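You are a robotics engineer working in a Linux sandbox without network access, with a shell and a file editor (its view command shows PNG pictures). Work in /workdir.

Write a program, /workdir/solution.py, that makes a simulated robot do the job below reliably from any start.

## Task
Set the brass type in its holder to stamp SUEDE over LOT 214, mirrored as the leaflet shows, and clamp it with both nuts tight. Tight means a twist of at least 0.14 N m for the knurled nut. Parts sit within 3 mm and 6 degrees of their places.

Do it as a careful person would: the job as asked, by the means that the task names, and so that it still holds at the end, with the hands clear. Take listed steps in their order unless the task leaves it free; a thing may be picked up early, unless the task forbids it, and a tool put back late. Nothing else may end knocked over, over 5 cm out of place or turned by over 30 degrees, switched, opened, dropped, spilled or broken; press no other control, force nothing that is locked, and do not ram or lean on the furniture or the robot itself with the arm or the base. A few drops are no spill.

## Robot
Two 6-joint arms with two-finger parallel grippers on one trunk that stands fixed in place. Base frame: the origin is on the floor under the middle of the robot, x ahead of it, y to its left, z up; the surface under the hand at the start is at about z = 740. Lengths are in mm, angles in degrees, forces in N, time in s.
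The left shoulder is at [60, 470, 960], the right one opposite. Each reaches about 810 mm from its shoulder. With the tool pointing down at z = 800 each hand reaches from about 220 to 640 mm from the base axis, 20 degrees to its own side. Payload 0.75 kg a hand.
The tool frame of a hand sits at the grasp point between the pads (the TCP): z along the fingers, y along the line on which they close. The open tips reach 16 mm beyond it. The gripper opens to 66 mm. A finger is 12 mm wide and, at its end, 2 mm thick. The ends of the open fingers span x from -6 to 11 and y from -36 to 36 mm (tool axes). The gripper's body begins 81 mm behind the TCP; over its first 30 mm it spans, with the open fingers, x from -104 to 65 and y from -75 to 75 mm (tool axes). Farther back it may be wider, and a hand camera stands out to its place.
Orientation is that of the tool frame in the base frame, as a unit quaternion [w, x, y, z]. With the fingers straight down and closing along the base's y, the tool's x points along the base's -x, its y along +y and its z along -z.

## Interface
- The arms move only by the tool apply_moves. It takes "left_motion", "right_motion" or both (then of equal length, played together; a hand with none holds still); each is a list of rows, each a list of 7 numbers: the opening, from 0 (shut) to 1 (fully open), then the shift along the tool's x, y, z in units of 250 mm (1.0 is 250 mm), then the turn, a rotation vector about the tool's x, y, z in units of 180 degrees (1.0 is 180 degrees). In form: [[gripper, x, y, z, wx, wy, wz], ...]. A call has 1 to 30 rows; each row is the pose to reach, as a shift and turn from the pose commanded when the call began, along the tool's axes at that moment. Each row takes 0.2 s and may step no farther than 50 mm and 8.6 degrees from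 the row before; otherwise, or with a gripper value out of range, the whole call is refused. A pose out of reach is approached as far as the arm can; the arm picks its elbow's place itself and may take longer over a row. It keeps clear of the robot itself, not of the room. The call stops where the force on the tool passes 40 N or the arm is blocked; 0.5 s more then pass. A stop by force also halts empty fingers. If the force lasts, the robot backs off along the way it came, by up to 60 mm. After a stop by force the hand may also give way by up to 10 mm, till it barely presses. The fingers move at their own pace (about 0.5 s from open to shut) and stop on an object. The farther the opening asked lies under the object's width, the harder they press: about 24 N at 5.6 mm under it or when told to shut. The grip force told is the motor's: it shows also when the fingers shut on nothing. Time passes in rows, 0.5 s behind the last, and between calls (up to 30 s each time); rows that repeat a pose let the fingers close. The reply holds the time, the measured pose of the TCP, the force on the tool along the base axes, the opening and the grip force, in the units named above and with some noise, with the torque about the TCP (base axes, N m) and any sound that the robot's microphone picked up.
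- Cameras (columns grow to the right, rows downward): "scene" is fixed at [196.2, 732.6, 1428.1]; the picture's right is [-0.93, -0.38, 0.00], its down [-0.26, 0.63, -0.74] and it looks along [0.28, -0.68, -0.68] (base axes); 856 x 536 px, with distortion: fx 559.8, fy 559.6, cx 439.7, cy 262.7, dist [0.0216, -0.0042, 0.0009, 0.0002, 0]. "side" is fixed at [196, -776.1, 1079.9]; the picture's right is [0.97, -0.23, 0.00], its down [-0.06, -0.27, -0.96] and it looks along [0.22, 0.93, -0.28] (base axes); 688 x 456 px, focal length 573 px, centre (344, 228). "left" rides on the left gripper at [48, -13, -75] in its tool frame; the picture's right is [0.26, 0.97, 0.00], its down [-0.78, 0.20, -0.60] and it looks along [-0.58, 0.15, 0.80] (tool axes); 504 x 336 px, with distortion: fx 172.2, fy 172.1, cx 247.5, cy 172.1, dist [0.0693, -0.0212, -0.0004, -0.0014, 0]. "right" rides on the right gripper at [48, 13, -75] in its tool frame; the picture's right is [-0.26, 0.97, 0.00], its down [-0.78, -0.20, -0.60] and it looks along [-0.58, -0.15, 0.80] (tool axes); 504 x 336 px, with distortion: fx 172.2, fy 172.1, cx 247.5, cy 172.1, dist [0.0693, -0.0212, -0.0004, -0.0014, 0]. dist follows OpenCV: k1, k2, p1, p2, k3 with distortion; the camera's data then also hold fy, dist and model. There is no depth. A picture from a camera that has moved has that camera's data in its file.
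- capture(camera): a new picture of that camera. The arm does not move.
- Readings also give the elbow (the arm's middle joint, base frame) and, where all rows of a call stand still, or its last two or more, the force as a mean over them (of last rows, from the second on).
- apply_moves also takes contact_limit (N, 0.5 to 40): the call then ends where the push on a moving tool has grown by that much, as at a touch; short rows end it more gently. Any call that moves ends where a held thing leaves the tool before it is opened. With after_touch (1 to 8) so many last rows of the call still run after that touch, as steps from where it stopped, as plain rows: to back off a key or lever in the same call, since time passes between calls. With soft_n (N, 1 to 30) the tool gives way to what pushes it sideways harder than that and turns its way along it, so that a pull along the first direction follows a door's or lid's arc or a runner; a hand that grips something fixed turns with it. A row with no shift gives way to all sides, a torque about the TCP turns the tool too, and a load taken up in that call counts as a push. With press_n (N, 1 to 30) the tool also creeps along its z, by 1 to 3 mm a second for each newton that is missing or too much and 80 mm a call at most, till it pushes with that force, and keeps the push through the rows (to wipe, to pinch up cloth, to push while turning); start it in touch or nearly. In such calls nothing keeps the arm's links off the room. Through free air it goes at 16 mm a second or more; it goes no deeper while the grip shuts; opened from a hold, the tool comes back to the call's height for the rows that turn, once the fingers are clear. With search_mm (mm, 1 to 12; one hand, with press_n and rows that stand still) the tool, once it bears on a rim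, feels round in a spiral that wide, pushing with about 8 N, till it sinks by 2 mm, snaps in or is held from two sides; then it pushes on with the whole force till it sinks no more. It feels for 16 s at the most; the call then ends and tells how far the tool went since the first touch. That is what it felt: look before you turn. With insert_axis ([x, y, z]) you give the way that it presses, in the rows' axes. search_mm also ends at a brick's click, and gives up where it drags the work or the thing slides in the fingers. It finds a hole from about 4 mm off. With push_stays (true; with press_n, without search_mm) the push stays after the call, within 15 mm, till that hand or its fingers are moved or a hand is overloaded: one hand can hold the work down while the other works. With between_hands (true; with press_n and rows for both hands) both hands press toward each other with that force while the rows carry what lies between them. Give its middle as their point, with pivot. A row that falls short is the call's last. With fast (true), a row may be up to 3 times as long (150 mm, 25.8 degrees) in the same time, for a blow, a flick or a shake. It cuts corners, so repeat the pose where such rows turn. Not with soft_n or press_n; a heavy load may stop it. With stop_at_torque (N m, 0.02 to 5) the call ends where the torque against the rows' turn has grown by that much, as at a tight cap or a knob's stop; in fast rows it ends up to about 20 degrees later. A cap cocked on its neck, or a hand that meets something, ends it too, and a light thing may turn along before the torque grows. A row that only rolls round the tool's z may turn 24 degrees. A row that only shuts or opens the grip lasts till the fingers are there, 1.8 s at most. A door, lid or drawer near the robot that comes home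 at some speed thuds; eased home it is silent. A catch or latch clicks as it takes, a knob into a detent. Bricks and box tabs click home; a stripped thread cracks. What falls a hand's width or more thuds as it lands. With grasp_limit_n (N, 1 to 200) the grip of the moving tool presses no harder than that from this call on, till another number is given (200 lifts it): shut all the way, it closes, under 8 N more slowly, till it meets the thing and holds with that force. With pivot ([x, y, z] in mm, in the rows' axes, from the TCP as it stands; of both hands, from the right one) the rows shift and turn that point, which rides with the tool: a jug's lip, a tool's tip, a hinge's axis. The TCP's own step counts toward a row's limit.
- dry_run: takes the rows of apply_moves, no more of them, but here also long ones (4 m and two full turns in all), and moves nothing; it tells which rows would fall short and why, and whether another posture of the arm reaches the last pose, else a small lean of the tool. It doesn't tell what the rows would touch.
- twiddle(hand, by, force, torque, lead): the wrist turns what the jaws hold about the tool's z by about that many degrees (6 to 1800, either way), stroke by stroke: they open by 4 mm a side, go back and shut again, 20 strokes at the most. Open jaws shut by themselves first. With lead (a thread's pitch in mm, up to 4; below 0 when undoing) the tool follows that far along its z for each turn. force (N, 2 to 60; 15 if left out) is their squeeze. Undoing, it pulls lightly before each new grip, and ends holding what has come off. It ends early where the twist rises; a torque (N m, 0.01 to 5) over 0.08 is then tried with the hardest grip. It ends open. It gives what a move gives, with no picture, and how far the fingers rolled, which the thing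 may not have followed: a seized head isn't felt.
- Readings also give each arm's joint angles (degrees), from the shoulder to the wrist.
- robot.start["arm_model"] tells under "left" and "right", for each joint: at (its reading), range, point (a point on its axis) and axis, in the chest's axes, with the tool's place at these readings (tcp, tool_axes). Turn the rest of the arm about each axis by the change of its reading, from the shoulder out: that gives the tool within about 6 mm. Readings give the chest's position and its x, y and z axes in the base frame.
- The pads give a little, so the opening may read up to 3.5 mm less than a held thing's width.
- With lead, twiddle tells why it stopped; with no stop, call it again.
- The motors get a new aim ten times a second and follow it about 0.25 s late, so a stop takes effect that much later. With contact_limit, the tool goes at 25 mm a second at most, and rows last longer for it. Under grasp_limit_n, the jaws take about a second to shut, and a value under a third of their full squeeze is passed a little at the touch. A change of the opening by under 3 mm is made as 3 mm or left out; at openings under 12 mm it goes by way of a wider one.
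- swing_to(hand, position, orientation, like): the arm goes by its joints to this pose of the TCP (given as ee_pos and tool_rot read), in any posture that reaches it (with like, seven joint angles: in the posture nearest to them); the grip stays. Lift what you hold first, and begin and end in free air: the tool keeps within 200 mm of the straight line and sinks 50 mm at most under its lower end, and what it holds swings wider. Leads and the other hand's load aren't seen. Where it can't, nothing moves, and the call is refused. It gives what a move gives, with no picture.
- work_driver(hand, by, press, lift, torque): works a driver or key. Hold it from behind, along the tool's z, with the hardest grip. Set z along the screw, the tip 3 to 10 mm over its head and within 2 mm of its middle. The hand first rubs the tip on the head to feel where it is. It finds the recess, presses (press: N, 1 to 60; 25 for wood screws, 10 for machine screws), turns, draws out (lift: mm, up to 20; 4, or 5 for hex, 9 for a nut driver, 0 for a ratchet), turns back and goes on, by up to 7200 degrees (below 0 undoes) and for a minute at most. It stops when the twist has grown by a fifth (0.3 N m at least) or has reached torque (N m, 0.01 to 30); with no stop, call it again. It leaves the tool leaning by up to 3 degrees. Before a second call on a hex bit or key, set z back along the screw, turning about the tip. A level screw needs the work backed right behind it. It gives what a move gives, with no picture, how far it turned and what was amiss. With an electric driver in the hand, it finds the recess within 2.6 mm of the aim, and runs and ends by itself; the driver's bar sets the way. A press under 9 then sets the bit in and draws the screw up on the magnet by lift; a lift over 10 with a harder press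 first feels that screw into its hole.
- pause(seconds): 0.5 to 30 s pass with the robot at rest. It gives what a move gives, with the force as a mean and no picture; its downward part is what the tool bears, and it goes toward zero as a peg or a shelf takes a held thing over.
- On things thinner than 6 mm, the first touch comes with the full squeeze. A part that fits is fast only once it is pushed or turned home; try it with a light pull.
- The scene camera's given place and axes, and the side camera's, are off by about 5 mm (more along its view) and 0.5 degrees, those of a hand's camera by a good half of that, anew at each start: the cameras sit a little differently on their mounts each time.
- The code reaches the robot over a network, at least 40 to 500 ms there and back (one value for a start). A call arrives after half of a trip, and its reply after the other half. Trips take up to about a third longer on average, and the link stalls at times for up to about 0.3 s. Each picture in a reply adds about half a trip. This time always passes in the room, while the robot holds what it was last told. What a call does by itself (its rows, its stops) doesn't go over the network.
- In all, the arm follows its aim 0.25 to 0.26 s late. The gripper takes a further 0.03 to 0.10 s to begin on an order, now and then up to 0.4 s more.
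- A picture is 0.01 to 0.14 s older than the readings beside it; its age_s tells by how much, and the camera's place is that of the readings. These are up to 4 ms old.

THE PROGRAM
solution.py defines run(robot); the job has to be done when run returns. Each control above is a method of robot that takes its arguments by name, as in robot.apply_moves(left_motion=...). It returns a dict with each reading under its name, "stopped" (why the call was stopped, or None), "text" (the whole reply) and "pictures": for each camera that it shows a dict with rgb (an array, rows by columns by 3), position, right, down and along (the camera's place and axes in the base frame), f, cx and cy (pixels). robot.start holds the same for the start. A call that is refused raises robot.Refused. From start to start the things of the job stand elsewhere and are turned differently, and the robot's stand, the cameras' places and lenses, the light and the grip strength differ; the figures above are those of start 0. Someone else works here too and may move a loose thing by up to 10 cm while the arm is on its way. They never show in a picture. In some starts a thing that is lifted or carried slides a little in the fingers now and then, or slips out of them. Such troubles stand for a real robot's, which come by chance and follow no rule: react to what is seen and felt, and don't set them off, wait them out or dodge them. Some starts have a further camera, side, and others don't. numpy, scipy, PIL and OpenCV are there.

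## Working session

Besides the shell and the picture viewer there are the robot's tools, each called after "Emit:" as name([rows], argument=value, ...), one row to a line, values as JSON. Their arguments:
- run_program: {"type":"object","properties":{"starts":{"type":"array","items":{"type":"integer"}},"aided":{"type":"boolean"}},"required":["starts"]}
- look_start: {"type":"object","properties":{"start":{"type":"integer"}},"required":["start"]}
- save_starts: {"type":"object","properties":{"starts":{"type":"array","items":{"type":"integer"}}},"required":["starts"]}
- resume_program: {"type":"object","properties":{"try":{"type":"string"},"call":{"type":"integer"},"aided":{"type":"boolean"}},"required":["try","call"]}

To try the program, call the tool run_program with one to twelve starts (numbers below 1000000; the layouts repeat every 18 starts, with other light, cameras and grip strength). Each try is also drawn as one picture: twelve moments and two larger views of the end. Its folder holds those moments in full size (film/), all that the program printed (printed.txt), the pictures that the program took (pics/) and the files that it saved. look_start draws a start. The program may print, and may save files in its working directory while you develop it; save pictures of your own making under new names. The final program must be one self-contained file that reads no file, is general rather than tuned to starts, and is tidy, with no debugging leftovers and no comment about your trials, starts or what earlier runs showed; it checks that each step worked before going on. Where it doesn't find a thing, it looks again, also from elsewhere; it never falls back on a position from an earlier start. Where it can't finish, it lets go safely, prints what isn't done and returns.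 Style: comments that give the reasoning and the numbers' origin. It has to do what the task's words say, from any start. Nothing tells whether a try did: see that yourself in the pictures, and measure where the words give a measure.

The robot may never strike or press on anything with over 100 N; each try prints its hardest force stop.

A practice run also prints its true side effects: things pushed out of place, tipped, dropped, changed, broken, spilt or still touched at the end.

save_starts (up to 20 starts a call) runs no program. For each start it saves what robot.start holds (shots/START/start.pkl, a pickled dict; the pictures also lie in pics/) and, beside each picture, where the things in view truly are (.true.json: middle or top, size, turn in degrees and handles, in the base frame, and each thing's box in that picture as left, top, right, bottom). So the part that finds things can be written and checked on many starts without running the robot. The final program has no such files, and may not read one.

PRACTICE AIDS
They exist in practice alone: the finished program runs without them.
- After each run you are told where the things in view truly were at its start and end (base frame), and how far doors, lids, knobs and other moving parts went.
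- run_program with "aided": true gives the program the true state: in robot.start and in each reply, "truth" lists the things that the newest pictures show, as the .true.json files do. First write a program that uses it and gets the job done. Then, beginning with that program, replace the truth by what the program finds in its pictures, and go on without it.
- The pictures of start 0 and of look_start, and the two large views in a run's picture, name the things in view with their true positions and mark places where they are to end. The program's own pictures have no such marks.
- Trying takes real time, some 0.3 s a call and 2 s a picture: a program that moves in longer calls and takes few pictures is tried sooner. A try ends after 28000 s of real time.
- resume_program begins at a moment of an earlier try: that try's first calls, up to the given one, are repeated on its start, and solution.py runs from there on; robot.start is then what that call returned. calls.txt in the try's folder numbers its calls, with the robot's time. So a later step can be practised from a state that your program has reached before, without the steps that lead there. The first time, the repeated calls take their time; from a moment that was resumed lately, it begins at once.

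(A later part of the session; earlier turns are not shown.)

```bash
cd /workdir && sed -n 1,30p src/30_arm.py; cat src/40_shapes.py src/45_fit.py src/55_layout.py
```

```text
# ---------------------------------------------------------------- the arm

# From arm_model: upper arm (300 mm long, cranked by 59.55), forearm, wrist to TCP.
UPPER, CRANK, FOREARM, HAND = 305.85, np.arctan2(59.55, 300), 300.0, 199.8
# Joints: heading, shoulder, elbow, forearm roll, wrist pitch, wrist roll. These limits stay
# inside the real ones, and off the stretched elbow and the straight wrist.
LOWEST, HIGHEST = rad([-150, -40, 29, -100, 14, -168]), rad([150, 67.5, 165, 100, 120, 168])
OPEN = 66.0
TRUNK_X = 180.0     # by dry_run, the robot keeps its hands ahead of x = 171 at the most
# Small turns, the smallest first.
TWISTS = np.array([turn(v) for v in sorted(rad(list(itertools.product(np.arange(-3, 4) * 0.6, repeat=3))), key=norm)])


def joint_frames(shoulder, q):
    """Tool pose, and each joint's axis and a point on it."""
    heading = turn(Z * q[0])
    elbow = shoulder + heading @ [np.sin(q[1] + CRANK), 0, np.cos(q[1] + CRANK)] * UPPER
    fore = heading @ turn(Y * (q[1] + q[2] - np.pi / 2))
    wrist = elbow + fore[:, 0] * FOREARM
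    hand = fore @ turn(X * q[3]) @ turn(Y * q[4])
    R = (hand @ turn(X * q[5]))[:, ::-1] * [-1, 1, 1]
    axes = np.array([Z, heading[:, 1], heading[:, 1], fore[:, 0], hand[:, 1], hand[:, 0]])
    points = np.array([shoulder, shoulder, elbow, wrist, wrist, wrist])
    return pose(wrist + hand[:, 0] * HAND, R), axes, points


def solve_joints(shoulder, T):
    """Elbow-up joint angles for tool poses (..., 4, 4); NaN where out of reach."""
    R = T[..., :3, :3]


# ---------------------------------------------------------------- shapes

def outline_marks(outline, z, spacing):
    """Points along a closed outline at height z, each with the outline's direction there."""
    corners = np.c_[outline, np.full(len(outline), z)]
    return np.vstack([line_marks(a, b, spacing) for a, b in zip(corners, np.roll(corners, -1, 0))])


def line_marks(a, b, spacing):
    a, b = np.asarray(a, float), np.asarray(b, float)
    count = max(round(norm(b - a) / spacing), 1)
    return np.c_[a + np.outer((np.arange(count) + 0.5) / count, b - a), [unit(b - a)] * count]


def rectangle(x0, x1, y0, y1):
    return np.array([[x0, y0], [x1, y0], [x1, y1], [x0, y1]], float)


def circle(diameter, x=0.0, y=0.0, corners=20):
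    a = np.arange(corners) * 2 * np.pi / corners
    return np.c_[x + np.cos(a) * diameter / 2, y + np.sin(a) * diameter / 2]


class Prism:
    """A convex outline (anticlockwise) drawn up from z0 to z1."""

    def __init__(self, outline, z0, z1):
        self.outline, self.z0, self.z1 = outline, z0, z1
        self.corners = np.vstack([np.c_[outline, np.full(len(outline), z)] for z in (z0, z1)])
        sides = unit(np.roll(outline, -1, 0) - outline)[:, ::-1] * [1, -1]
        self.normals = np.vstack([np.c_[sides, np.zeros(len(sides))], Z, -Z])
        self.offsets = (self.corners @ self.normals.T).max(0)

    def edges(self, spacing):
        uprights = self.outline if len(self.outline) == 4 else []
        return np.vstack([outline_marks(self.outline, z, spacing) for z in (self.z0, self.z1)]
                         + [line_marks([*c, self.z0], [*c, self.z1], spacing) for c in uprights])

    def distance(self, points):
        """Beyond the nearest face; negative inside."""
        return (points @ self.normals.T - self.offsets).max(-1)

    def hides(self, points, eye):
        """Whether the lines of sight from the eye to the points pass through the solid."""
        room, rate = self.offsets - 0.15 - points @ self.normals.T, (eye - points) @ self.normals.T
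        reach = room / np.where(abs(rate) < 1e-9, 1e-9, rate)
        return np.where(rate < 0, reach, 0).max(1) < np.where(rate >= 0, reach, 1).min(1)


class Shape:
    """Convex parts, and marks (point and direction) on the edges that a picture shows."""

    def __init__(self, parts, marks):
        self.parts, self.marks = parts, np.vstack(marks)
        self.corners = np.vstack([part.corners for part in parts])

    def distance(self, points):
        return np.min([part.distance(points) for part in self.parts], axis=0)

    def hides(self, points, eye):
        return np.any([part.hides(points, eye) for part in self.parts], axis=0)


def box(x0, x1, y0, y1, z0, z1):
    return Prism(rectangle(x0, x1, y0, y1), z0, z1)


# Each sort's width (mm) and its mirrored glyph, traced from close pictures: outlines in tenths
# of a mm about the middle of the face, holes after a "/". B and 7 are spares, known only so
# that they are not taken for something else.
SORTS = {
    "S": (20, "-13,67 -41,56 -42,26 -19,36 -4,40 12,37 16,30 8,21 -21,6 -39,-8 -47,-25 -48,-37 "
              "-40,-52 -25,-62 0,-68 18,-67 46,-54 46,-22 21,-38 7,-42 -9,-40 -15,-32 -7,-20 "
              "24,-4 40,9 47,23 48,35 41,49 28,59 11,66"),
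    "U": (22, "-70,67 -70,-17 -68,-32 -55,-50 -28,-64 0,-67 28,-64 55,-50 68,-32 70,-17 70,67 "
              "38,67 37,-21 28,-34 0,-40 -28,-34 -37,-21 -38,67"),
    "E": (19, "49,67 -49,67 -49,40 15,40 15,13 -47,13 -47,-12 15,-12 15,-41 -50,-41 -50,-67 49,-67"),
    "D": (22, "75,67 3,67 -22,62 -48,50 -64,36 -75,11 -75,-11 -62,-38 -43,-54 -17,-64 10,-67 75,-67"
              "/41,40 -4,39 -26,31 -41,12 -41,-12 -26,-30 -2,-39 41,-41"),
    "L": (15, "51,67 17,67 17,-41 -52,-41 -52,-67 51,-67"),
    "O": (18, "0,67 -30,62 -54,48 -70,26 -76,0 -70,-26 -54,-48 -30,-62 0,-67 30,-62 54,-48 70,-26 "
              "76,0 70,26 54,48 30,62/0,41 -23,35 -40,20 -46,0 -40,-20 -23,-35 0,-41 23,-35 40,-20 "
              "46,0 40,20 23,35"),
    "T": (16, "-67,67 -67,41 -17,41 -17,-67 17,-67 17,41 67,41 67,67"),
    "2": (15, "50,54 24,66 1,67 -15,63 -34,50 -43,30 -41,11 -31,-10 -6,-41 -53,-41 -53,-67 55,-67 "
              "55,-58 8,-10 -5,7 -8,18 -5,32 8,38 24,36 50,19"),
    "1": (12, "-18,67 -18,-67 18,-67 18,67"),
    "4": (17, "-41,67 -41,0 -57,-2 -57,-27 -41,-28 -41,-67 -6,-67 -6,-28 58,-27 58,-11 -23,67"
              "/-7,14 7,-1 -7,-1"),
    "B": (21, "57,67 -5,67 -22,64 -40,51 -46,35 -38,8 -54,-7 -59,-26 -52,-48 -36,-60 -12,-67 57,-67"
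              "/24,-12 -12,-12 -24,-26 -15,-39 24,-41/24,40 -3,40 -12,28 -2,15 24,14"),
    "7": (15, "-54,67 -54,59 17,-67 47,-56 -8,41 54,41 54,67"),
}
GLYPHS = {name: [np.array([p.split(",") for p in loop.split()], float) / 10
                 for loop in outlines.split("/")] for name, (_, outlines) in SORTS.items()}
WIDTH = {"spacer": 9, **{name: width for name, (width, _) in SORTS.items()}}

# All further sizes were measured in pictures located on the grid.
BODY, FOOT, FOOT_HEIGHT, FACE = 16.0, 22.0, 7.8, 12.7       # FACE: glyph over a type's middle
NUT, NUT_HEIGHT = 22.0, 9.0
BAR_WIDTH, BAR_HEIGHT, STUD_X, STUD_HEIGHT = 20.6, 5.0, 82.0, 14.0
HOLDER_TOP, POCKET_END, POCKET_DEPTH, ROW_Y = MAT_Z + 23.7, 51.7, 8.0, 19.3
BOARD_TOP, BAR_ON_REST = MAT_Z + 10, MAT_Z + 18.3


def piece_shape(width, bottom, top, glyph=()):
    """A body on a wider foot, x along the row. Bevels make it look 0.2 mm smaller all round."""
    x, body, foot, step = width / 2 - 0.2, BODY / 2 - 0.2, FOOT / 2 - 0.2, bottom + FOOT_HEIGHT
    parts = [box(-x, x, -foot, foot, bottom, step), box(-x, x, -body, body, step, top)]
    marks = np.vstack([part.edges(1.8) for part in parts])
    marks = marks[(abs(marks[:, 2] - step) > 0.01) | (abs(marks[:, 1]) > body - 0.01)]
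    return Shape(parts, [marks] + [outline_marks(loop, FACE, 0.9) for loop in glyph])


def nut_shape():
    disc = Prism(circle(NUT - 0.4), -NUT_HEIGHT / 2, NUT_HEIGHT / 2)
    return Shape([disc], [disc.edges(1.8)] + [outline_marks(circle(6.2), z, 1) for z in (disc.z0, disc.z1)])


def bar_shape():
    bar = box(-95, 95, -BAR_WIDTH / 2, BAR_WIDTH / 2, -BAR_HEIGHT / 2, BAR_HEIGHT / 2)
    return Shape([bar], [bar.edges(4)] + [outline_marks(circle(7, x), bar.z1, 1) for x in (-STUD_X, STUD_X)])


def rest_shape():
    """The bar's wooden rest, about the bar's middle: a base and two cross-pieces."""
    parts = [box(-104, 104, -20, 20, -18.3, -14)] + [box(x - 6, x + 6, -20, 20, -18.3, -2.5) for x in (-55, 55)]
    return Shape(parts, [parts[0].edges(50)])


def holder_shape():
    """Origin on top, between the studs; the red stripe lies toward -y."""
    block = box(-98, 98, -45.7, 39.5, MAT_Z - HOLDER_TOP, 0)
    studs = [Prism(circle(5.6, x, corners=12), 0, STUD_HEIGHT) for x in (-STUD_X, STUD_X)]
    marks = [outline_marks(block.outline, 0, 4), outline_marks(rectangle(-40, 40, -42.7, -35.7), 0.3, 1.5)]
    marks += [outline_marks(rectangle(-POCKET_END, POCKET_END, y - 11.75, y + 11.75), 0, 4)
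              for y in (-ROW_Y, ROW_Y)]
    return Shape([block] + studs, marks + [outline_marks(stud.outline, stud.z1, 2) for stud in studs])


SHAPES = {name: piece_shape(WIDTH[name], -13, 10.6, GLYPHS[name]) for name in SORTS}
SHAPES.update(spacer=piece_shape(9, -10, 9.8), nut=nut_shape(), bar=bar_shape(), rest=rest_shape(),
              holder=holder_shape())
BLANKS = {width: piece_shape(width, -13, 10.6) for width in (12, 15, 17, 19, 22)}


class Thing:
    """A shape at a pose. A type whose glyph has not been read yet is named "type"."""

    def __init__(self, name, T, shape=None, score=1.0):
        self.name, self.T, self.shape, self.score = name, T, shape or SHAPES[name], score
        self.kind = "type" if name in SORTS else name

    @property
    def at(self):
        return self.T[:3, 3]

    @property
    def corners(self):
        return apply(self.T, self.shape.corners)

    @property
    def solids(self):
        return [apply(self.T, part.corners) for part in self.shape.parts]

    def moved(self, by):
        return Thing(self.name, by @ self.T, self.shape, self.score)

    def distance(self, points):
        return self.shape.distance(apply(inv(self.T), points))

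    def hides(self, points, eye):
        return self.shape.hides(apply(inv(self.T), points), apply(inv(self.T), eye))

    def beside(self, xy):
        """How far points lie outside its outline from above; negative inside."""
        outline = Prism(cv2.convexHull(np.float32(self.corners[:, :2]))[:, 0].astype(float), 0, 1)
        return (xy @ outline.normals[:-2, :2].T - outline.offsets[:-2]).max(-1)


# ---------------------------------------------------------------- fitting shapes to pictures

def edge_offsets(view, shape, T, reach):
    """For each visible mark: how far the strongest nearby edge lies from it (px), how clear
    that edge is (0 to 1), the mark's place, and its pixel shift per mm of movement."""
    marks = shape.marks[~shape.hides(shape.marks[:, :3], apply(inv(T), view.eye))]
    points = apply(T, marks[:, :3])
    uv = view.pixels(points)
    keep = view.sees(uv)
    points, uv, marks = points[keep], uv[keep], marks[keep]
    if len(points) < 4:
        return np.zeros(0), np.zeros(0), np.zeros((0, 3)), np.zeros((0, 3))
    shifts = (view.pixels(points[:, None] + 0.1 * np.eye(3)) - uv[:, None]) / 0.1
    along = unit(np.einsum("ni,nij->nj", marks[:, 3:] @ T[:3, :3].T, shifts))
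    normal = along[:, ::-1] * [1, -1]
    steps = np.arange(-reach - 1.5, reach + 1.6, 0.5)
    line = uv[:, None] + steps[:, None] * normal[:, None]
    colour = sum(sample(view.tone, line + k * along[:, None]) for k in (-1, 0, 1)) / 3
    contrast = norm(colour[:, 4:] - colour[:, :-4], axis=-1) * view.sees(line[:, 2:-2])
    steps, middle = steps[3:-3], contrast[:, 1:-1]
    peaks = middle * (middle >= contrast[:, :-2]) * (middle >= contrast[:, 2:])
    best = np.argmax(peaks * np.exp(-(steps / reach) ** 2), axis=1)
    rows = np.arange(len(best))
    before, top, after = (contrast[rows, best + k] for k in range(3))
    offset = steps[best] + 0.25 * (before - after) / np.minimum(before - 2 * top + after, -1e-6)
    clarity = peaks[rows, best] ** 2 / (peaks[rows, best] ** 2 + 2.0 ** 2)
    return offset.clip(-reach, reach), clarity, points, np.einsum("nij,nj->ni", shifts, normal)


# How far a pose may be off: mm along three axes, then degrees about them.
FLAT, LOOSE = (4, 4, 0.1, 0.1, 0.1, 12), (4, 4, 3, 12, 12, 12)


def refine(views, shape, T, freedom, reaches=(6, 5, 4, 3, 2, 2), axes=None):
    """Moves a shape onto the edges in the views; returns its pose and how well they match.

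    `freedom` counts in the shape's own axes unless others are given.
    """
    start, R = T, T[:3, :3] if axes is None else axes
    spread = np.maximum(np.r_[freedom[:3], rad(freedom[3:])], 1e-5)
    for reach in reaches:
        offset, clarity, points, gain = map(np.concatenate, zip(
            *(edge_offsets(view, shape, T, reach) for view in views)))
        if len(offset) < 10:
            return start, 0.0
        J = np.c_[gain @ R, np.cross(points - T[:3, 3], gain) @ R]
        moved = np.r_[(T - start)[:3, 3] @ R, turn_of(T[:3, :3] @ start[:3, :3].T) @ R]
        step = np.zeros(6)
        for _ in range(3):
            w = clarity / (1 + ((offset - J @ step) / (0.4 * reach)) ** 2) ** 2
            step = np.linalg.solve((J.T * w) @ J + np.diag(spread ** -2),
                                   J.T @ (w * offset) - moved / spread ** 2)
        T = pose(T[:3, 3] + R @ step[:3], turn(R @ step[3:]) @ T[:3, :3])
    return T, np.mean(clarity * np.exp(-(offset - J @ step) ** 2 / 1.5))


# ---------------------------------------------------------------- the bench's layout

def leaflet_shape():
    """An A3 sheet that leans back by 16 degrees, as a wedge: x back, y up, z along its edge."""
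    wedge = Prism(np.array([[-4.0, 0], [140, 0], [140, 300], [78, 300]]), -213, 213)
    return Shape([wedge], [wedge.edges(50)])


class Layout:
    """The mat and what stays where it is on it, found in pictures from above."""

    def __init__(self, views):
        eyes = np.array([view.eye for view in views])
        plan = Plan(eyes.min(0)[:2] - [120, 200], eyes.max(0)[:2] + [420, 200], 2.0)
        x, y = plan.xy.transpose(2, 0, 1)

        mat = plan.painted(views, "mat", MAT_Z)
        parts, _ = ndimage.label(ndimage.binary_opening(mat > 0.6, iterations=2))
        areas = np.bincount(parts.ravel())
        cells = plan.xy[(areas[parts] > 0.1 * areas[1:].max(initial=0)) & (parts > 0)]
        if len(cells) < 10000:
            raise Trouble("the mat is not in view")
        self.low, self.high = np.percentile(cells, [0.3, 99.7], axis=0) + [[-1], [1]]
        self.middle = (self.low + self.high) / 2
        on_mat = (abs(plan.xy - self.middle) < (self.high - self.low) / 2).all(-1)

        # The leaflet's white front edge is 420 mm long, with mat before it and at both ends.
        paper = plan.painted(views, "grey", MAT_Z + 3)
        front, score = plan.best_place(
            [(paper, 1, 0, 14, -210, 210), (paper, -1, -12, 0, -210, 210),
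             (paper, -0.25, 0, 14, 210, 230), (paper, -0.25, 0, 14, -230, -210)],
            np.arange(-15, 15.1), on_mat & (x > self.middle[0]), MAT_Z)
        if score < 0.4:
            raise Trouble("the leaflet is not in view")
        self.leaflet = Thing("leaflet", front @ pose(R=about(X, 90)), leaflet_shape())
        self.front = front

        wood = plan.painted(views, "wood", BOARD_TOP, self.leaflet)
        self.boards = []
        for side in (1, -1):
            T, score = plan.best_place([(wood, 1, -55, 55, -106, 106)], np.arange(-15, 15.1),
                                       on_mat & ((y - self.middle[1]) * side > 0), BOARD_TOP)
            if score > 0.6:
                board = box(-55, 55, -106, 106, MAT_Z - BOARD_TOP, 0)
                shape = Shape([board], [outline_marks(board.outline, 0, 5)])
                self.boards.append(Thing("board", refine(views, shape, T, FLAT)[0], shape))

        # The wall, and the neighbours' places: low things in front, their leaflets behind.
        (x0, y0), (x1, y1) = self.low, self.high
        blocks = [box(x1, x1 + 300, y0 - 600, y1 + 600, 0, 2000)]
        for start, end in ((y0 - 600, y0 - 75), (y1 + 55, y1 + 600)):
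            blocks += [box(x0, x1, start, end, 0, MAT_Z + 60), box(x0 + 300, x1, start, end, 0, MAT_Z + 320)]
        self.fixtures = [self.leaflet, *self.boards,
                         *(Thing("room", np.eye(4), Shape([b], [b.edges(999)])) for b in blocks)]

    def workspace(self, plan, beyond=0):
        """The cells on the mat, or just beside it, that the leaflet leaves free."""
        local = apply(inv(self.front), plan.at_height(MAT_Z))
        return ((plan.xy > self.low + [6, -beyond]).all(-1) & (plan.xy < self.high - [30, -beyond]).all(-1)
                & ((local[..., 0] < -12) | (abs(local[..., 1]) > 220)))

    def inside_board(self, xy):
        """How far points lie within a board's outline; negative outside."""
        return np.max([-board.beside(xy) for board in self.boards] + [np.full(np.shape(xy)[:-1], -99)], axis=0)

    def find_holder(self, views):
        plan = Plan(self.low, self.high, 2.0)
        red, grey = (plan.painted(views, name, HOLDER_TOP, self.leaflet) for name in ("red", "grey"))
        T, score = plan.best_place([(red, 1, -40, 40, -43, -35), (grey, 0.5, -95, 95, -30, 38)],
                                   range(0, 360, 5), self.workspace(plan), HOLDER_TOP)
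        T, match = refine(views, SHAPES["holder"], T, FLAT)
        return Thing("holder", T, score=match) if score > 0.6 else None

    def find_bar(self, views):
        """On its rest, on the mat or on the holder, whichever fits best."""
        plan, found = Plan(self.low, self.high, 2.0), []
        for z, freedom in ((BAR_ON_REST, FLAT), (MAT_Z + 5, LOOSE), (HOLDER_TOP + 16, LOOSE)):
            blue = plan.painted(views, "blue", z, self.leaflet)
            T, score = plan.best_place([(blue, 2, -95, 95, -10, 10), (blue, -1, -105, 105, -20, 20)],
                                       range(0, 180, 3), self.workspace(plan), z)
            T, match = refine(views, SHAPES["bar"], T, freedom, (9, 6, 5, 4, 3, 2, 2))
            if score > 0.4:
                found.append(Thing("bar", T, score=match * (1 if freedom is FLAT else 0.85)))
        return max(found, key=lambda bar: bar.score, default=None)
```

```bash
cd /workdir && cat src/50_find.py
```

```text
# ---------------------------------------------------------------- finding things from above

class Plan:
    """A raster over the table; rows run along y, columns along x."""

    def __init__(self, low, high, cell):
        self.cell = cell
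        self.xy = np.stack(np.meshgrid(*(np.arange(a, b, cell) for a, b in zip(low, high))), -1)

    def at_height(self, z):
        return np.dstack([self.xy, np.full(self.xy.shape[:2], z)])

    def painted(self, views, material, z, screen=None):
        """The share of a material at height z; near and steep views count most."""
        points, total, weight = self.at_height(z), 0, 1e-12
        for view in views:
            uv, sight = view.pixels(points), view.eye - points
            w = view.sees(uv) * (100 * sight[..., 2] / (sight ** 2).sum(-1)) ** 4
            if screen:
                w *= ~screen.hides(points.reshape(-1, 3), view.eye).reshape(w.shape)
            total, weight = total + w * sample(view.classes[material], uv), weight + w
        return (total / weight / 255).astype(np.float32)

    def mean_over(self, shares, outline):
        """For each cell, the mean of the shares within an outline about it."""
        half = int(abs(outline).max() / self.cell) + 1
        kernel = np.zeros((2 * half + 1, 2 * half + 1), np.uint8)
        cv2.fillPoly(kernel, [np.int32((outline / self.cell + half) * 16)], 1, shift=4)
        return cv2.filter2D(shares, -1, np.float32(kernel / kernel.sum()), borderType=cv2.BORDER_CONSTANT)

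    def best_place(self, patches, yaws, allowed, z):
        """The pose at which patches (shares, weight, x0, x1, y0, y1) sum highest, and that sum."""
        best = -np.inf, None
        for degrees in yaws:
            R = about(Z, degrees)
            score = allowed * sum(weight * self.mean_over(shares, rectangle(*span) @ R[:2, :2].T)
                                  for shares, weight, *span in patches)
            if score.max() > best[0]:
                best = score.max(), pose([*self.xy.reshape(-1, 2)[score.argmax()], z], R)
        return best[::-1]

    def spots(self, layers, allowed, least):
        """Places, best first, where a patch the size of a piece stands out in one of the layers."""
        score = 0
        for shares in layers:
            inner, middle, outer = (self.mean_over(shares, circle(d)) for d in (16, 40, 50))
            score = np.maximum(score, inner - (outer * 50 ** 2 - middle * 40 ** 2) / (50 ** 2 - 40 ** 2))
        score = cv2.GaussianBlur(score, (0, 0), 3 / self.cell)
        peaks = allowed & (score > least) & (score == ndimage.maximum_filter(score, int(24 / self.cell)))
        return list(self.xy[peaks][np.argsort(-score[peaks])])


def windows(image, size):
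    """All size x size cuts of a square image, one to a row, and each one's offset in cells."""
    cuts = np.lib.stride_tricks.sliding_window_view(image, (size, size))
    steps = np.arange(len(cuts)) - (len(cuts) - 1) / 2
    return np.float32(cuts.reshape(-1, size * size)), np.stack(np.meshgrid(steps, steps), -1).reshape(-1, 2)


def square(size, cell):
    steps = (np.arange(size) - (size - 1) / 2) * cell
    return np.dstack([*np.meshgrid(steps, steps), np.zeros((size, size))])


# ---- types, by their glyphs

def face_picture(views, T, size, cell):
    """How pale the plane of a type's face is, averaged over the views that show it."""
    points, total, weight = apply(T, square(size, cell) + FACE * Z), 0, 1e-9
    for view in views:
        uv, sight = view.pixels(points), view.eye - T[:3, 3]
        w = view.sees(uv) * max(100 * sight @ T[:3, 2] / (sight @ sight), 0) ** 4
        total, weight = total + w * (sample(view.rgb, uv) @ [0, 1, -0.6]), weight + w
    return total / weight


@functools.lru_cache(None)
def stencil(name, degrees, size, cell):
    """A glyph with zero mean and unit norm over its face, and that face."""
    R, drawn = about(Z, degrees)[:2, :2], []
    for loops in (GLYPHS[name], [rectangle(0.9 - WIDTH[name] / 2, WIDTH[name] / 2 - 0.9, -7.3, 7.3)]):
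        fine = np.zeros((6 * size, 6 * size), np.float32)
        cv2.fillPoly(fine, [np.int32((loop @ R.T / cell + size / 2) * 6) for loop in loops], 1)
        drawn.append(cv2.resize(cv2.GaussianBlur(fine, (0, 0), 2 / cell), (size, size),
                                interpolation=cv2.INTER_AREA).ravel())
    glyph, face = drawn[0], np.float32(drawn[1] > 0.5)
    return unit((glyph - glyph @ face / face.sum()) * face), face


def likeness(cuts, choices, size, cell):
    """Correlation of each cut with each (name, degrees); faint pictures count less."""
    glyphs, faces = (np.array(a).T for a in zip(*(stencil(*c, size, cell) for c in choices)))
    area = faces.sum(0)
    return cuts @ glyphs / np.sqrt(cuts ** 2 @ faces - (cuts @ faces) ** 2 / area + 5 ** 2 * area)


def glyph_match(views, name, T):
    return likeness(face_picture(views, T, 56, 0.4).reshape(1, -1), [(name, 0)], 56, 0.4).item()


def read_face(views, T, yaws, freedom):
    """The type whose face lies in the plane of T's and within 9 mm of it, scored by its glyph."""
    choices = [(name, degrees) for name in SORTS for degrees in yaws]
    cuts, offsets = windows(face_picture(views, T, 56, 0.75), 32)
    scores = likeness(cuts, choices, 32, 0.75)
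    found = []
    for k in np.argsort(-scores.max(0))[:6]:
        name, degrees = choices[k]
        guess = T @ pose([*offsets[scores[:, k].argmax()] * 0.75, 0], about(Z, degrees))
        for flip in (0, 180) if name == "S" else (0,):      # an S nearly fits upside down
            fitted = refine(views, SHAPES[name], guess @ pose(R=about(Z, flip)), freedom, (3, 2, 2, 2))[0]
            found.append(Thing(name, fitted, score=glyph_match(views, name, fitted)))
    return max(found, key=lambda thing: thing.score)


# ---- anything in any posture, by its outline

def resting_ups(shape):
    """The directions, in its own axes, that point up when a shape lies on a flat top."""
    if len(shape.parts) == 1:
        return [Z, X]
    foot, body = shape.parts
    return [Z, X, unit(np.array([0, body.z1 - foot.z1, -(FOOT - BODY) / 2])), -Z]


def resting(shape, up, xy, ground, degrees=0):
    """The pose with that direction up and the lowest point on the ground."""
    axis = np.cross(up, Z) if abs(up[2]) < 0.999 else X
    R = about(Z, degrees) @ turn(unit(axis) * np.arccos(np.clip(up[2], -1, 1)))
    return pose([*xy, ground - (shape.corners @ up).min()], R)


def leaning_ups(shape):
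    """Further directions, about 22 degrees apart; a half turn about z changes no outline."""
    if len(shape.parts) == 1:
        return [about(Y, a) @ Z for a in (22, 45, 68)]
    return [about(Z, b) @ about(Y, a) @ Z for a, count in ((22, 3), (45, 6), (68, 8), (90, 8), (112, 8), (135, 4))
            for b in np.arange(count) * 180 / count]


def colours(views, thing):
    """The share of each material on a thing, over the views that show it."""
    points = np.vstack([solid.mean(0) + k * (solid - solid.mean(0)) for solid in thing.solids for k in (0.4, 0.7)])
    pixels = [view.pixels(points) for view in views]
    pixels = [(view, uv[view.sees(uv)]) for view, uv in zip(views, pixels)]
    count = 255 * max(sum(len(uv) for _, uv in pixels), 1)
    return {material: sum(sample(view.classes[material], uv).sum() for view, uv in pixels if len(uv)) / count
            for material in views[0].classes}


def looks_like(views, thing):
    share = colours(views, thing)
    return {"type": share["gold"] > 0.15 and share["brass"] > 0.4,
            "nut": share["steel"] > 0.5 and share["gold"] < 0.15,
            "spacer": share["grey"] > 0.2 and share["gold"] < 0.15,
            "bar": max(share["blue"], share["mat"]) > 0.6}[thing.kind]


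def outline_scores(views, shape, material, poses):
    """How well each pose's outline, shifted by up to 10 mm, covers the material; and the shifts."""
    centre, size, cell, scores = poses[0][:3, 3], 48, 1.25, 0
    corners = [np.array([apply(T, part.corners) for T in poses]) for part in shape.parts]
    bar = 0.3 if material == "grey" else 0.5        # the spacer's sides mirror the mat
    for view in views:
        uv, eye = view.pixels(square(size + 16, cell) + centre), view.eye - centre
        shares = (sample(view.classes[material], uv) / 255 - bar) * view.sees(uv)
        cuts, offsets = windows(shares * unit(eye)[2], size)
        drawn = np.zeros((len(poses), size, size), np.uint8)
        for part in corners:
            sight = part - view.eye
            flat = (eye[:2] - sight[..., :2] * eye[2] / sight[..., 2:]) / cell + (size - 1) / 2
            for canvas, points in zip(drawn, np.int32(flat * 16)):
                cv2.fillConvexPoly(canvas, cv2.convexHull(points), 1, shift=4)
        scores = scores + cuts @ np.float32(drawn.reshape(len(poses), -1).T)
    return scores, offsets * cell


def find_posture(views, name, xy, grounds):
    """A nut, the spacer or an unread type near xy, however it lies; scored by its edges."""
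    shapes = list(BLANKS.values()) if name == "type" else [SHAPES[name]]
    material = {"type": "brass", "spacer": "grey", "nut": "steel"}[name]
    typical, found = shapes[len(shapes) // 2], []
    for ups, keep in ((resting_ups(typical), 5), (leaning_ups(typical), 4)):
        level = len(ups) == len(resting_ups(typical))
        poses = [resting(typical, up, xy, ground, degrees)
                 for ground in grounds for up in ups for degrees in range(0, 360, 15)]
        scores, offsets = outline_scores(views, typical, material, poses)
        chosen = []
        for k in np.argsort(-scores.max(0)):
            guess = shifted(poses[k], [*offsets[scores[:, k].argmax()], 0])
            if all(abs(guess[:3, :3] - T[:3, :3])[:, 2].max() > 0.3 or abs(guess[2, 3] - T[2, 3]) > 8
                   or (name != "nut" and abs(guess[:3, 0] @ T[:3, 0]) < 0.92) for T in chosen):
                chosen.append(guess)
                if len(chosen) == keep:
                    break
        for guess, shape in itertools.product(chosen, shapes):
            up = guess[2, :3]
            guess = shifted(guess, Z * ((typical.corners @ up).min() - (shape.corners @ up).min()))
            T, score = refine(views, shape, guess, FLAT if level else LOOSE, axes=np.eye(3))
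            found.append(Thing(name, T, shape, score * (1 if level else 0.85)))
    return max(found, key=lambda thing: thing.score)
```

```bash
cd /workdir && cat src/60_bench.py
```

```text
# ---------------------------------------------------------------- moving about and looking

TRAVEL_Z = MAT_Z + 48       # 6 mm over the tallest loose thing: type set in the holder
STOCK = {"bar": 1, "nut": 2, "type": 13, "spacer": 1}       # 11 sorts for the job and 2 spares


class Bench:
    """Both arms and what is known of the things on the table."""

    def __init__(self, robot):
        self.robot = robot
        self.arms = [Arm(robot, "left"), Arm(robot, "right")]
        self.layout = self.holder = self.rest = None
        self.loose = []         # types, spacer, bar and nuts that lie about
        self.fitted = []        # what is in or on the holder
        self.active = None      # the one arm that is not parked
        self.held = None        # what it holds, posed in its tool frame
        self.origin = None      # the tool's pose when it took that
        self.astray = []        # things that have to be looked for
        self.random = np.random.default_rng(0)

    # ---- keeping clear

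    def obstacles(self, skip=()):
        things = [*self.layout.fixtures, self.holder, self.rest, *self.loose, *self.fitted]
        return [thing for thing in things if thing and thing not in skip]

    def room(self, poses, gap, skip=(), load=None, floor=MAT_Z):
        """The least clearance (mm, up to 20) of the hand and its load at each of the tool poses."""
        local, extra = hand_points(gap)
        if load is not None:
            local, extra = np.vstack([local, load]), np.r_[extra, np.zeros(len(load))]
        poses = np.reshape(poses, (-1, 4, 4))
        points = local @ poses[:, :3, :3].transpose(0, 2, 1) + poses[:, None, :3, 3]
        least = (points[..., 2] - extra).min(1) - floor
        low, high = points.min((0, 1)), points.max((0, 1))
        for thing in self.obstacles(skip):
            a, b = thing.corners.min(0) - 26, thing.corners.max(0) + 26
            if (a < high).all() and (b > low).all():
                rows, columns = np.nonzero(((points > a) & (points < b)).all(-1))
                np.minimum.at(least, rows, thing.distance(points[rows, columns]) - extra[columns])
        return np.minimum(least, 20)

    def grounds(self, xy):
        """The heights on which something at about xy may rest."""
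        board, holder = self.layout.inside_board(xy), -self.holder.beside(xy)
        return ([MAT_Z] * int(max(board, holder) < 12) + [BOARD_TOP] * int(board > -12)
                + [HOLDER_TOP] * int(holder > -8) + [HOLDER_TOP - POCKET_DEPTH] * int(holder > 8))

    def free_spots(self, moving):
        """Places with room for a piece and the fingers, closest together where both arms reach."""
        layout = self.layout
        xy = Plan(layout.low + 35, layout.high - 35, 8.0).xy.reshape(-1, 2)
        others = [thing for thing in self.obstacles([moving]) if thing.name != "board"]
        depth = layout.inside_board(xy)
        xy = xy[(np.min([thing.beside(xy) for thing in others], 0) > 32) & ((depth > 22) | (depth < -30))]
        reach = np.max([norm(xy - arm.shoulder[:2], axis=1) for arm in self.arms], 0)
        spots = []
        for point in xy[np.argsort(reach)]:
            if len(spots) < 12 and all(norm(point - spot[:2]) > 36 + 6 * len(spots) for spot in spots):
                spots.append(np.array([*point, self.grounds(point)[0]]))
        return spots

    def load_points(self):
        return self.held and apply(self.held.T, self.held.shape.marks[::3, :3])

    def hover(self, T, load=None, gap=OPEN):
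        """The pose straight over T from which the hand may travel."""
        points = hand_points(gap)[0] if load is None else np.vstack([hand_points(gap)[0], load])
        return shifted(T, Z * max(TRAVEL_Z + 4 - apply(T, points)[:, 2].min(), 0))

    def use(self, arm):
        if self.active not in (None, arm):
            self.park(self.active)
        self.active = arm

    def park(self, arm):
        """Out to its own side, clear of the other arm and of the job."""
        goal = pose([270, arm.side * 410, 930], DOWN)
        if self.layout:
            self.travel(arm, goal, OPEN, ease=False)
        else:
            arm.swing(arm.joints_for(goal), OPEN, ease=False)
        self.active = None

    def travel(self, arm, goal, opening=None, ease=True):
        """Goes to a pose in free air by the lowest clear way, so that a slipping load falls little."""
        self.use(arm)
        load, gap = self.load_points(), max(arm.gap, opening or 0)
        start = arm.tool
        ends = self.room([start, goal], gap, load=load, floor=TRAVEL_Z - 6)
        # Beside the leaflet the way in and out is along x, and the wrist has room to turn only
        # in front of the shoulder.
        home = arm.joints_for(pose([340, arm.side * 330, 930], DOWN))
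        for by_home, back_a, back_b, lift in sorted(
                itertools.product((0, 1), (0, 70, 160), (0, 70, 160), (0, 15, 35, 70, 120)),
                key=lambda way: np.dot(way, [400, 1, 1, 2])):
            A, B = shifted(start, [-back_a, 0, lift]), shifted(goal, [-back_b, 0, lift])
            if min(arm.slack(A) - min(arm.slack(start), 0), arm.slack(B)) < -2:
                continue
            stops = [arm.joints_for(A), arm.joints_for(B)]
            stops[1:1] = [np.r_[home[:5], q[5]] for q in stops] * by_home
            legs = [arm.swing_path(*pair) for pair in zip(stops, stops[1:])]
            path = np.vstack([arm.line_path(start, A, 30)] * bool(lift or back_a) + legs
                             + [arm.line_path(B, goal, 25)] * bool(lift or back_b))
            if np.isnan(path).any():
                continue
            poses = np.array([arm.tool_at(q) for q in path])
            if (arm.slack(poses).min() > min(arm.slack(start), 0) - 2
                    and self.room(poses, gap, load=load, floor=TRAVEL_Z - 6).min() > min(6, ends.min() - 1)):
                return arm.follow(path, opening, ease)
        raise Trouble("no clear way for the arm")

    # ---- pictures

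    def look_at(self, target, distance=110, earlier=()):
        """A picture of a point from about that far, from another side than the earlier views."""
        count, options = 1500, []
        for arm in self.arms:
            uniform = self.random.uniform
            R = Rotation.from_euler("zyz", np.c_[uniform(-180, 180, count), uniform(0, 42, count),
                                                 uniform(-180, 180, count)], True).as_matrix() @ DOWN
            # The fingers hide the picture's lower half.
            ray = np.c_[uniform(-0.5, 0.5, count), uniform(-0.62, -0.3, count), np.ones(count)]
            ray = np.einsum("nij,nj->ni", R @ arm.camera[:3, :3], unit(ray))
            far = distance * uniform(1, 2, count)
            poses = np.tile(np.eye(4), (count, 1, 1))
            poses[:, :3, :3], poses[:, :3, 3] = R, target - ray * far[:, None] - R @ arm.camera[:3, 3]
            cost = (1.5 * far / distance + 6 * (ray[:, 2] + 0.85) ** 2 + 0.5 * (arm is not self.active)
                    + 0.3 * abs(arm.joints_for(poses) - arm.q).max(1))
            for view in earlier:
                cost += 2 * np.exp(-np.sum((ray - unit(target - view.eye)) ** 2, 1) / 0.3)
            usable = (arm.slack(poses) > 3) & (poses[:, 2, 3] > TRAVEL_Z + 18) & (ray[:, 2] < -0.55)
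            options += [(cost[k], arm, poses[k]) for k in np.flatnonzero(usable)]
        for _, arm, T in sorted(options, key=lambda option: option[0])[:300]:
            if self.room(T, OPEN, floor=TRAVEL_Z - 6) > 8:
                self.travel(arm, T, OPEN)
                return arm.look()
        raise Trouble("no place to look from")

    def look_round(self, target, distance, count, views=()):
        views = list(views)
        for _ in range(count):
            views.append(self.look_at(target, distance, views))
        return views

    def mat_middle(self):
        """Roughly where the mat lies sideways, from the first pictures."""
        ys = []
        for arm in self.arms:
            view = View(self.robot.start["pictures"][arm.name], arm.gains)
            pixels = np.argwhere(view.classes["mat"])[::20, ::-1]
            if len(pixels):
                rays = unit(view.rays(pixels)) @ view.T[:3, :3].T
                rays = rays[rays[:, 2] < -0.4]
                ys.extend(view.eye[1] + rays[:, 1] * (MAT_Z - view.eye[2]) / rays[:, 2])
        return np.percentile(ys, [1, 99]).mean() if ys else 0.0

    def sweep(self, arm, middle):
        """Pictures of an arm's half of the mat; the turns of the wrist also calibrate the arm."""
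        self.use(arm)
        views = []
        for x, out, z, spin, lean in ((340, 330, 890, 0, 0), (390, 300, 880, 25, 25), (420, 250, 870, 100, 0),
                                      (350, 190, 880, -20, 0), (400, 150, 890, -35, 25), (330, 40, 880, 20, 0),
                                      (400, 30, 900, 0, 25), (410, 140, 870, -90, 10), (420, 320, 870, -140, 0)):
            T = pose([x, middle + arm.side * out, z], about(Z, spin * arm.side) @ about(Y, -lean) @ DOWN)
            for _ in range(14):
                if arm.slack(T) > 1:
                    arm.swing(arm.joints_for(T), OPEN, ease=False)
                    views.append(arm.look())
                    break
                T = shifted(T, 15 * unit((arm.shoulder - T[:3, 3]) * [1, 1, 0]))
        if len(arm.sightings) < 4:
            raise Trouble(f"the {arm.name} camera cannot make out the mat's grid")
        for view in views:
            arm.place(view)
        return views

    def survey(self):
        """Calibrates the arms, maps the table and takes stock."""
        left, right = self.arms
        middle = self.mat_middle()
        for arm in self.arms:
            arm.resync()
        self.park(right)
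        first = self.sweep(left, middle)
        right.fit[13:15] = left.fit[13:15]
        second = self.sweep(right, middle)
        self.agree(first, second)
        views = first + second
        self.layout = Layout(views)
        for y in (self.layout.low[1] + 90, self.layout.high[1] - 90):       # beside the leaflet
            views.append(self.look_at(np.array([self.layout.high[0] - 130, y, MAT_Z]), 190))
        self.holder = self.layout.find_holder(views) or self.layout.find_holder(self.look_everywhere())
        if not self.holder:
            raise Trouble("the holder is not in view")
        self.loose = []
        for kind in STOCK:
            self.take_stock(views, kind)

    def look_everywhere(self):
        """Pictures of the whole mat, from other places each time."""
        (x0, y0), (x1, y1) = self.layout.low, self.layout.high
        targets = [(x, y) for y in np.linspace(y0 + 70, y1 - 70, 4) for x in (x0 + 80, self.layout.front[0, 3] - 70)]
        targets = [(x1 - 130, y0 + 90), *targets, (x1 - 130, y1 - 90)]
        return [self.look_at(np.array([*xy, MAT_Z]), 170) for xy in targets]

    def agree(self, first, second):
        """The grid repeats every 50 mm: shifts the right arm's frame to where both see the same."""
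        eyes = np.array([view.eye[:2] for view in first + second]).mean(0)
        plan = Plan(eyes - [100, 250], eyes + [300, 250], 5.0)
        a, b = ([plan.painted(views, name, MAT_Z + 10) for name in ("wood", "red", "gold", "blue")]
                for views in (first, second))
        steps = max(itertools.product((-1, 0, 1), repeat=2),
                    key=lambda s: np.sum(a * np.roll(b, (10 * s[1], 10 * s[0]), (1, 2))))
        self.arms[1].fit[13:15] += 50 * np.array(steps)
        for view in second:
            self.arms[1].place(view)

    # ---- taking stock

    def read_upright(self, views, xy):
        thing = max((read_face(views, pose([*xy, ground + 13]), range(0, 360, 10), FLAT)
                     for ground in self.grounds(xy)), key=lambda thing: thing.score)
        return thing if thing.score > 0.9 else None

    def recognise(self, views, kind, xy):
        """What the views show of that kind near xy, or None."""
        thing = kind == "type" and self.read_upright(views, xy)
        if thing:
            return thing
        thing = find_posture(views, kind, xy, self.grounds(xy))
        if kind == "type":
            read = read_face(views, thing.T, (0, 180), (2, 2, 2, 5, 5, 5))
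            if read.score > 0.85:
                return read
        return thing if thing.score > 0.27 and looks_like(views, thing) else None

    def inspect(self, kind, xy):
        """Looks closely, from further sides as long as there is doubt."""
        views = []
        for count in (2, 1, 1):
            views = self.look_round(np.array([*xy, MAT_Z + 14]), 110, count, views)
            thing = self.recognise(views, kind, xy)
            if thing and (thing.score > 0.9 or (len(views) > 2 and thing.score > 0.4)):
                break
        return thing

    def note(self, thing):
        """Adds a thing to the stock, in place of what was thought to be there and of its own old entry."""
        self.loose = [other for other in self.loose if norm(other.at - thing.at) > 11]
        alike = [other for other in self.loose if other.name == thing.name != "type"]
        if alike and len(alike) >= (2 if thing.name in ("E", "nut") else 1):
            self.loose.remove(min(alike, key=lambda other: norm(other.at - thing.at)))
        self.loose.append(thing)

    def take_stock(self, views, kind, near=None):
        """Adds what is lacking of a kind, from all over the table or from round a point."""
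        if kind == "bar":
            bar = self.layout.find_bar(views)
            if bar:
                self.note(bar)
                if abs(bar.at[2] - BAR_ON_REST) < 3:
                    self.rest = Thing("rest", bar.T)
            return
        plan = Plan(self.layout.low - [30, 80], self.layout.high + [0, 80], 2.0)
        free = self.layout.workspace(plan, 45)
        distance = np.full(free.shape, 99) if near is None else norm(plan.xy - near, axis=-1)
        for thing in filter(None, (self.holder, self.rest)):    # they mirror other things' colours
            free &= (thing.beside(plan.xy) > 5) | (distance < 45)
        free &= distance < 130

        def painted(material, z):
            return plan.painted(views, material, MAT_Z + z, self.layout.leaflet)

        if kind == "type":
            spots = plan.spots([(painted("gold", 12) + painted("brass", 12)) / 2], free, 0.1)
        elif kind == "nut":
            spots = plan.spots([painted("black", z) for z in (5, 15)], free, 0.15)
        else:
            spots = plan.spots([painted("grey", z) for z in (9, 20, 30)], free, 0.06)
        spots = [xy for xy in spots if self.unclaimed(xy)][:self.lacking(kind) + 5]
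        if near is not None:
            spots = spots[:3] + [near]
        for xy in spots if kind == "type" else []:
            close = sorted(views, key=lambda view: norm(view.eye - [*xy, MAT_Z]))
            close = [view for view in close if view.sees(view.pixels([[*xy, MAT_Z + 20]]))[0]][:4]
            thing = close and self.unclaimed(xy) and self.read_upright(close, xy)
            if thing:
                self.note(thing)
        for xy in spots:
            thing = self.lacking(kind) > 0 and self.unclaimed(xy) and self.inspect(kind, xy)
            if thing:
                self.note(thing)

    def search(self, thing):
        """Looks for a thing within the 10 cm by which it may have been moved or have fallen."""
        self.loose, self.fitted = ([other for other in things if other is not thing]
                                   for things in (self.loose, self.fitted))
        views = self.look_round(np.array([*thing.at[:2], MAT_Z]), 160, 3)
        if thing is not self.holder:
            return self.take_stock(views, thing.kind, thing.at[:2])
        found = self.layout.find_holder(views) or self.layout.find_holder(self.look_everywhere())
        if not found:
            raise Lost(thing)
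        self.move_holder(found.T)

    def search_everywhere(self, kind):
        self.loose = [thing for thing in self.loose if thing.kind != kind]
        self.take_stock(self.look_everywhere(), kind)

    def move_holder(self, T):
        for thing in self.fitted:
            thing.T = T @ inv(self.holder.T) @ thing.T
        self.holder.T = T

    def unclaimed(self, xy):
        return all(thing.beside(xy) > 5 for thing in self.loose) and all(
            thing.beside(xy) > 0 for thing in self.fitted)

    def lacking(self, kind):
        return STOCK[kind] - sum(thing.kind == kind for thing in self.loose + self.fitted)
```

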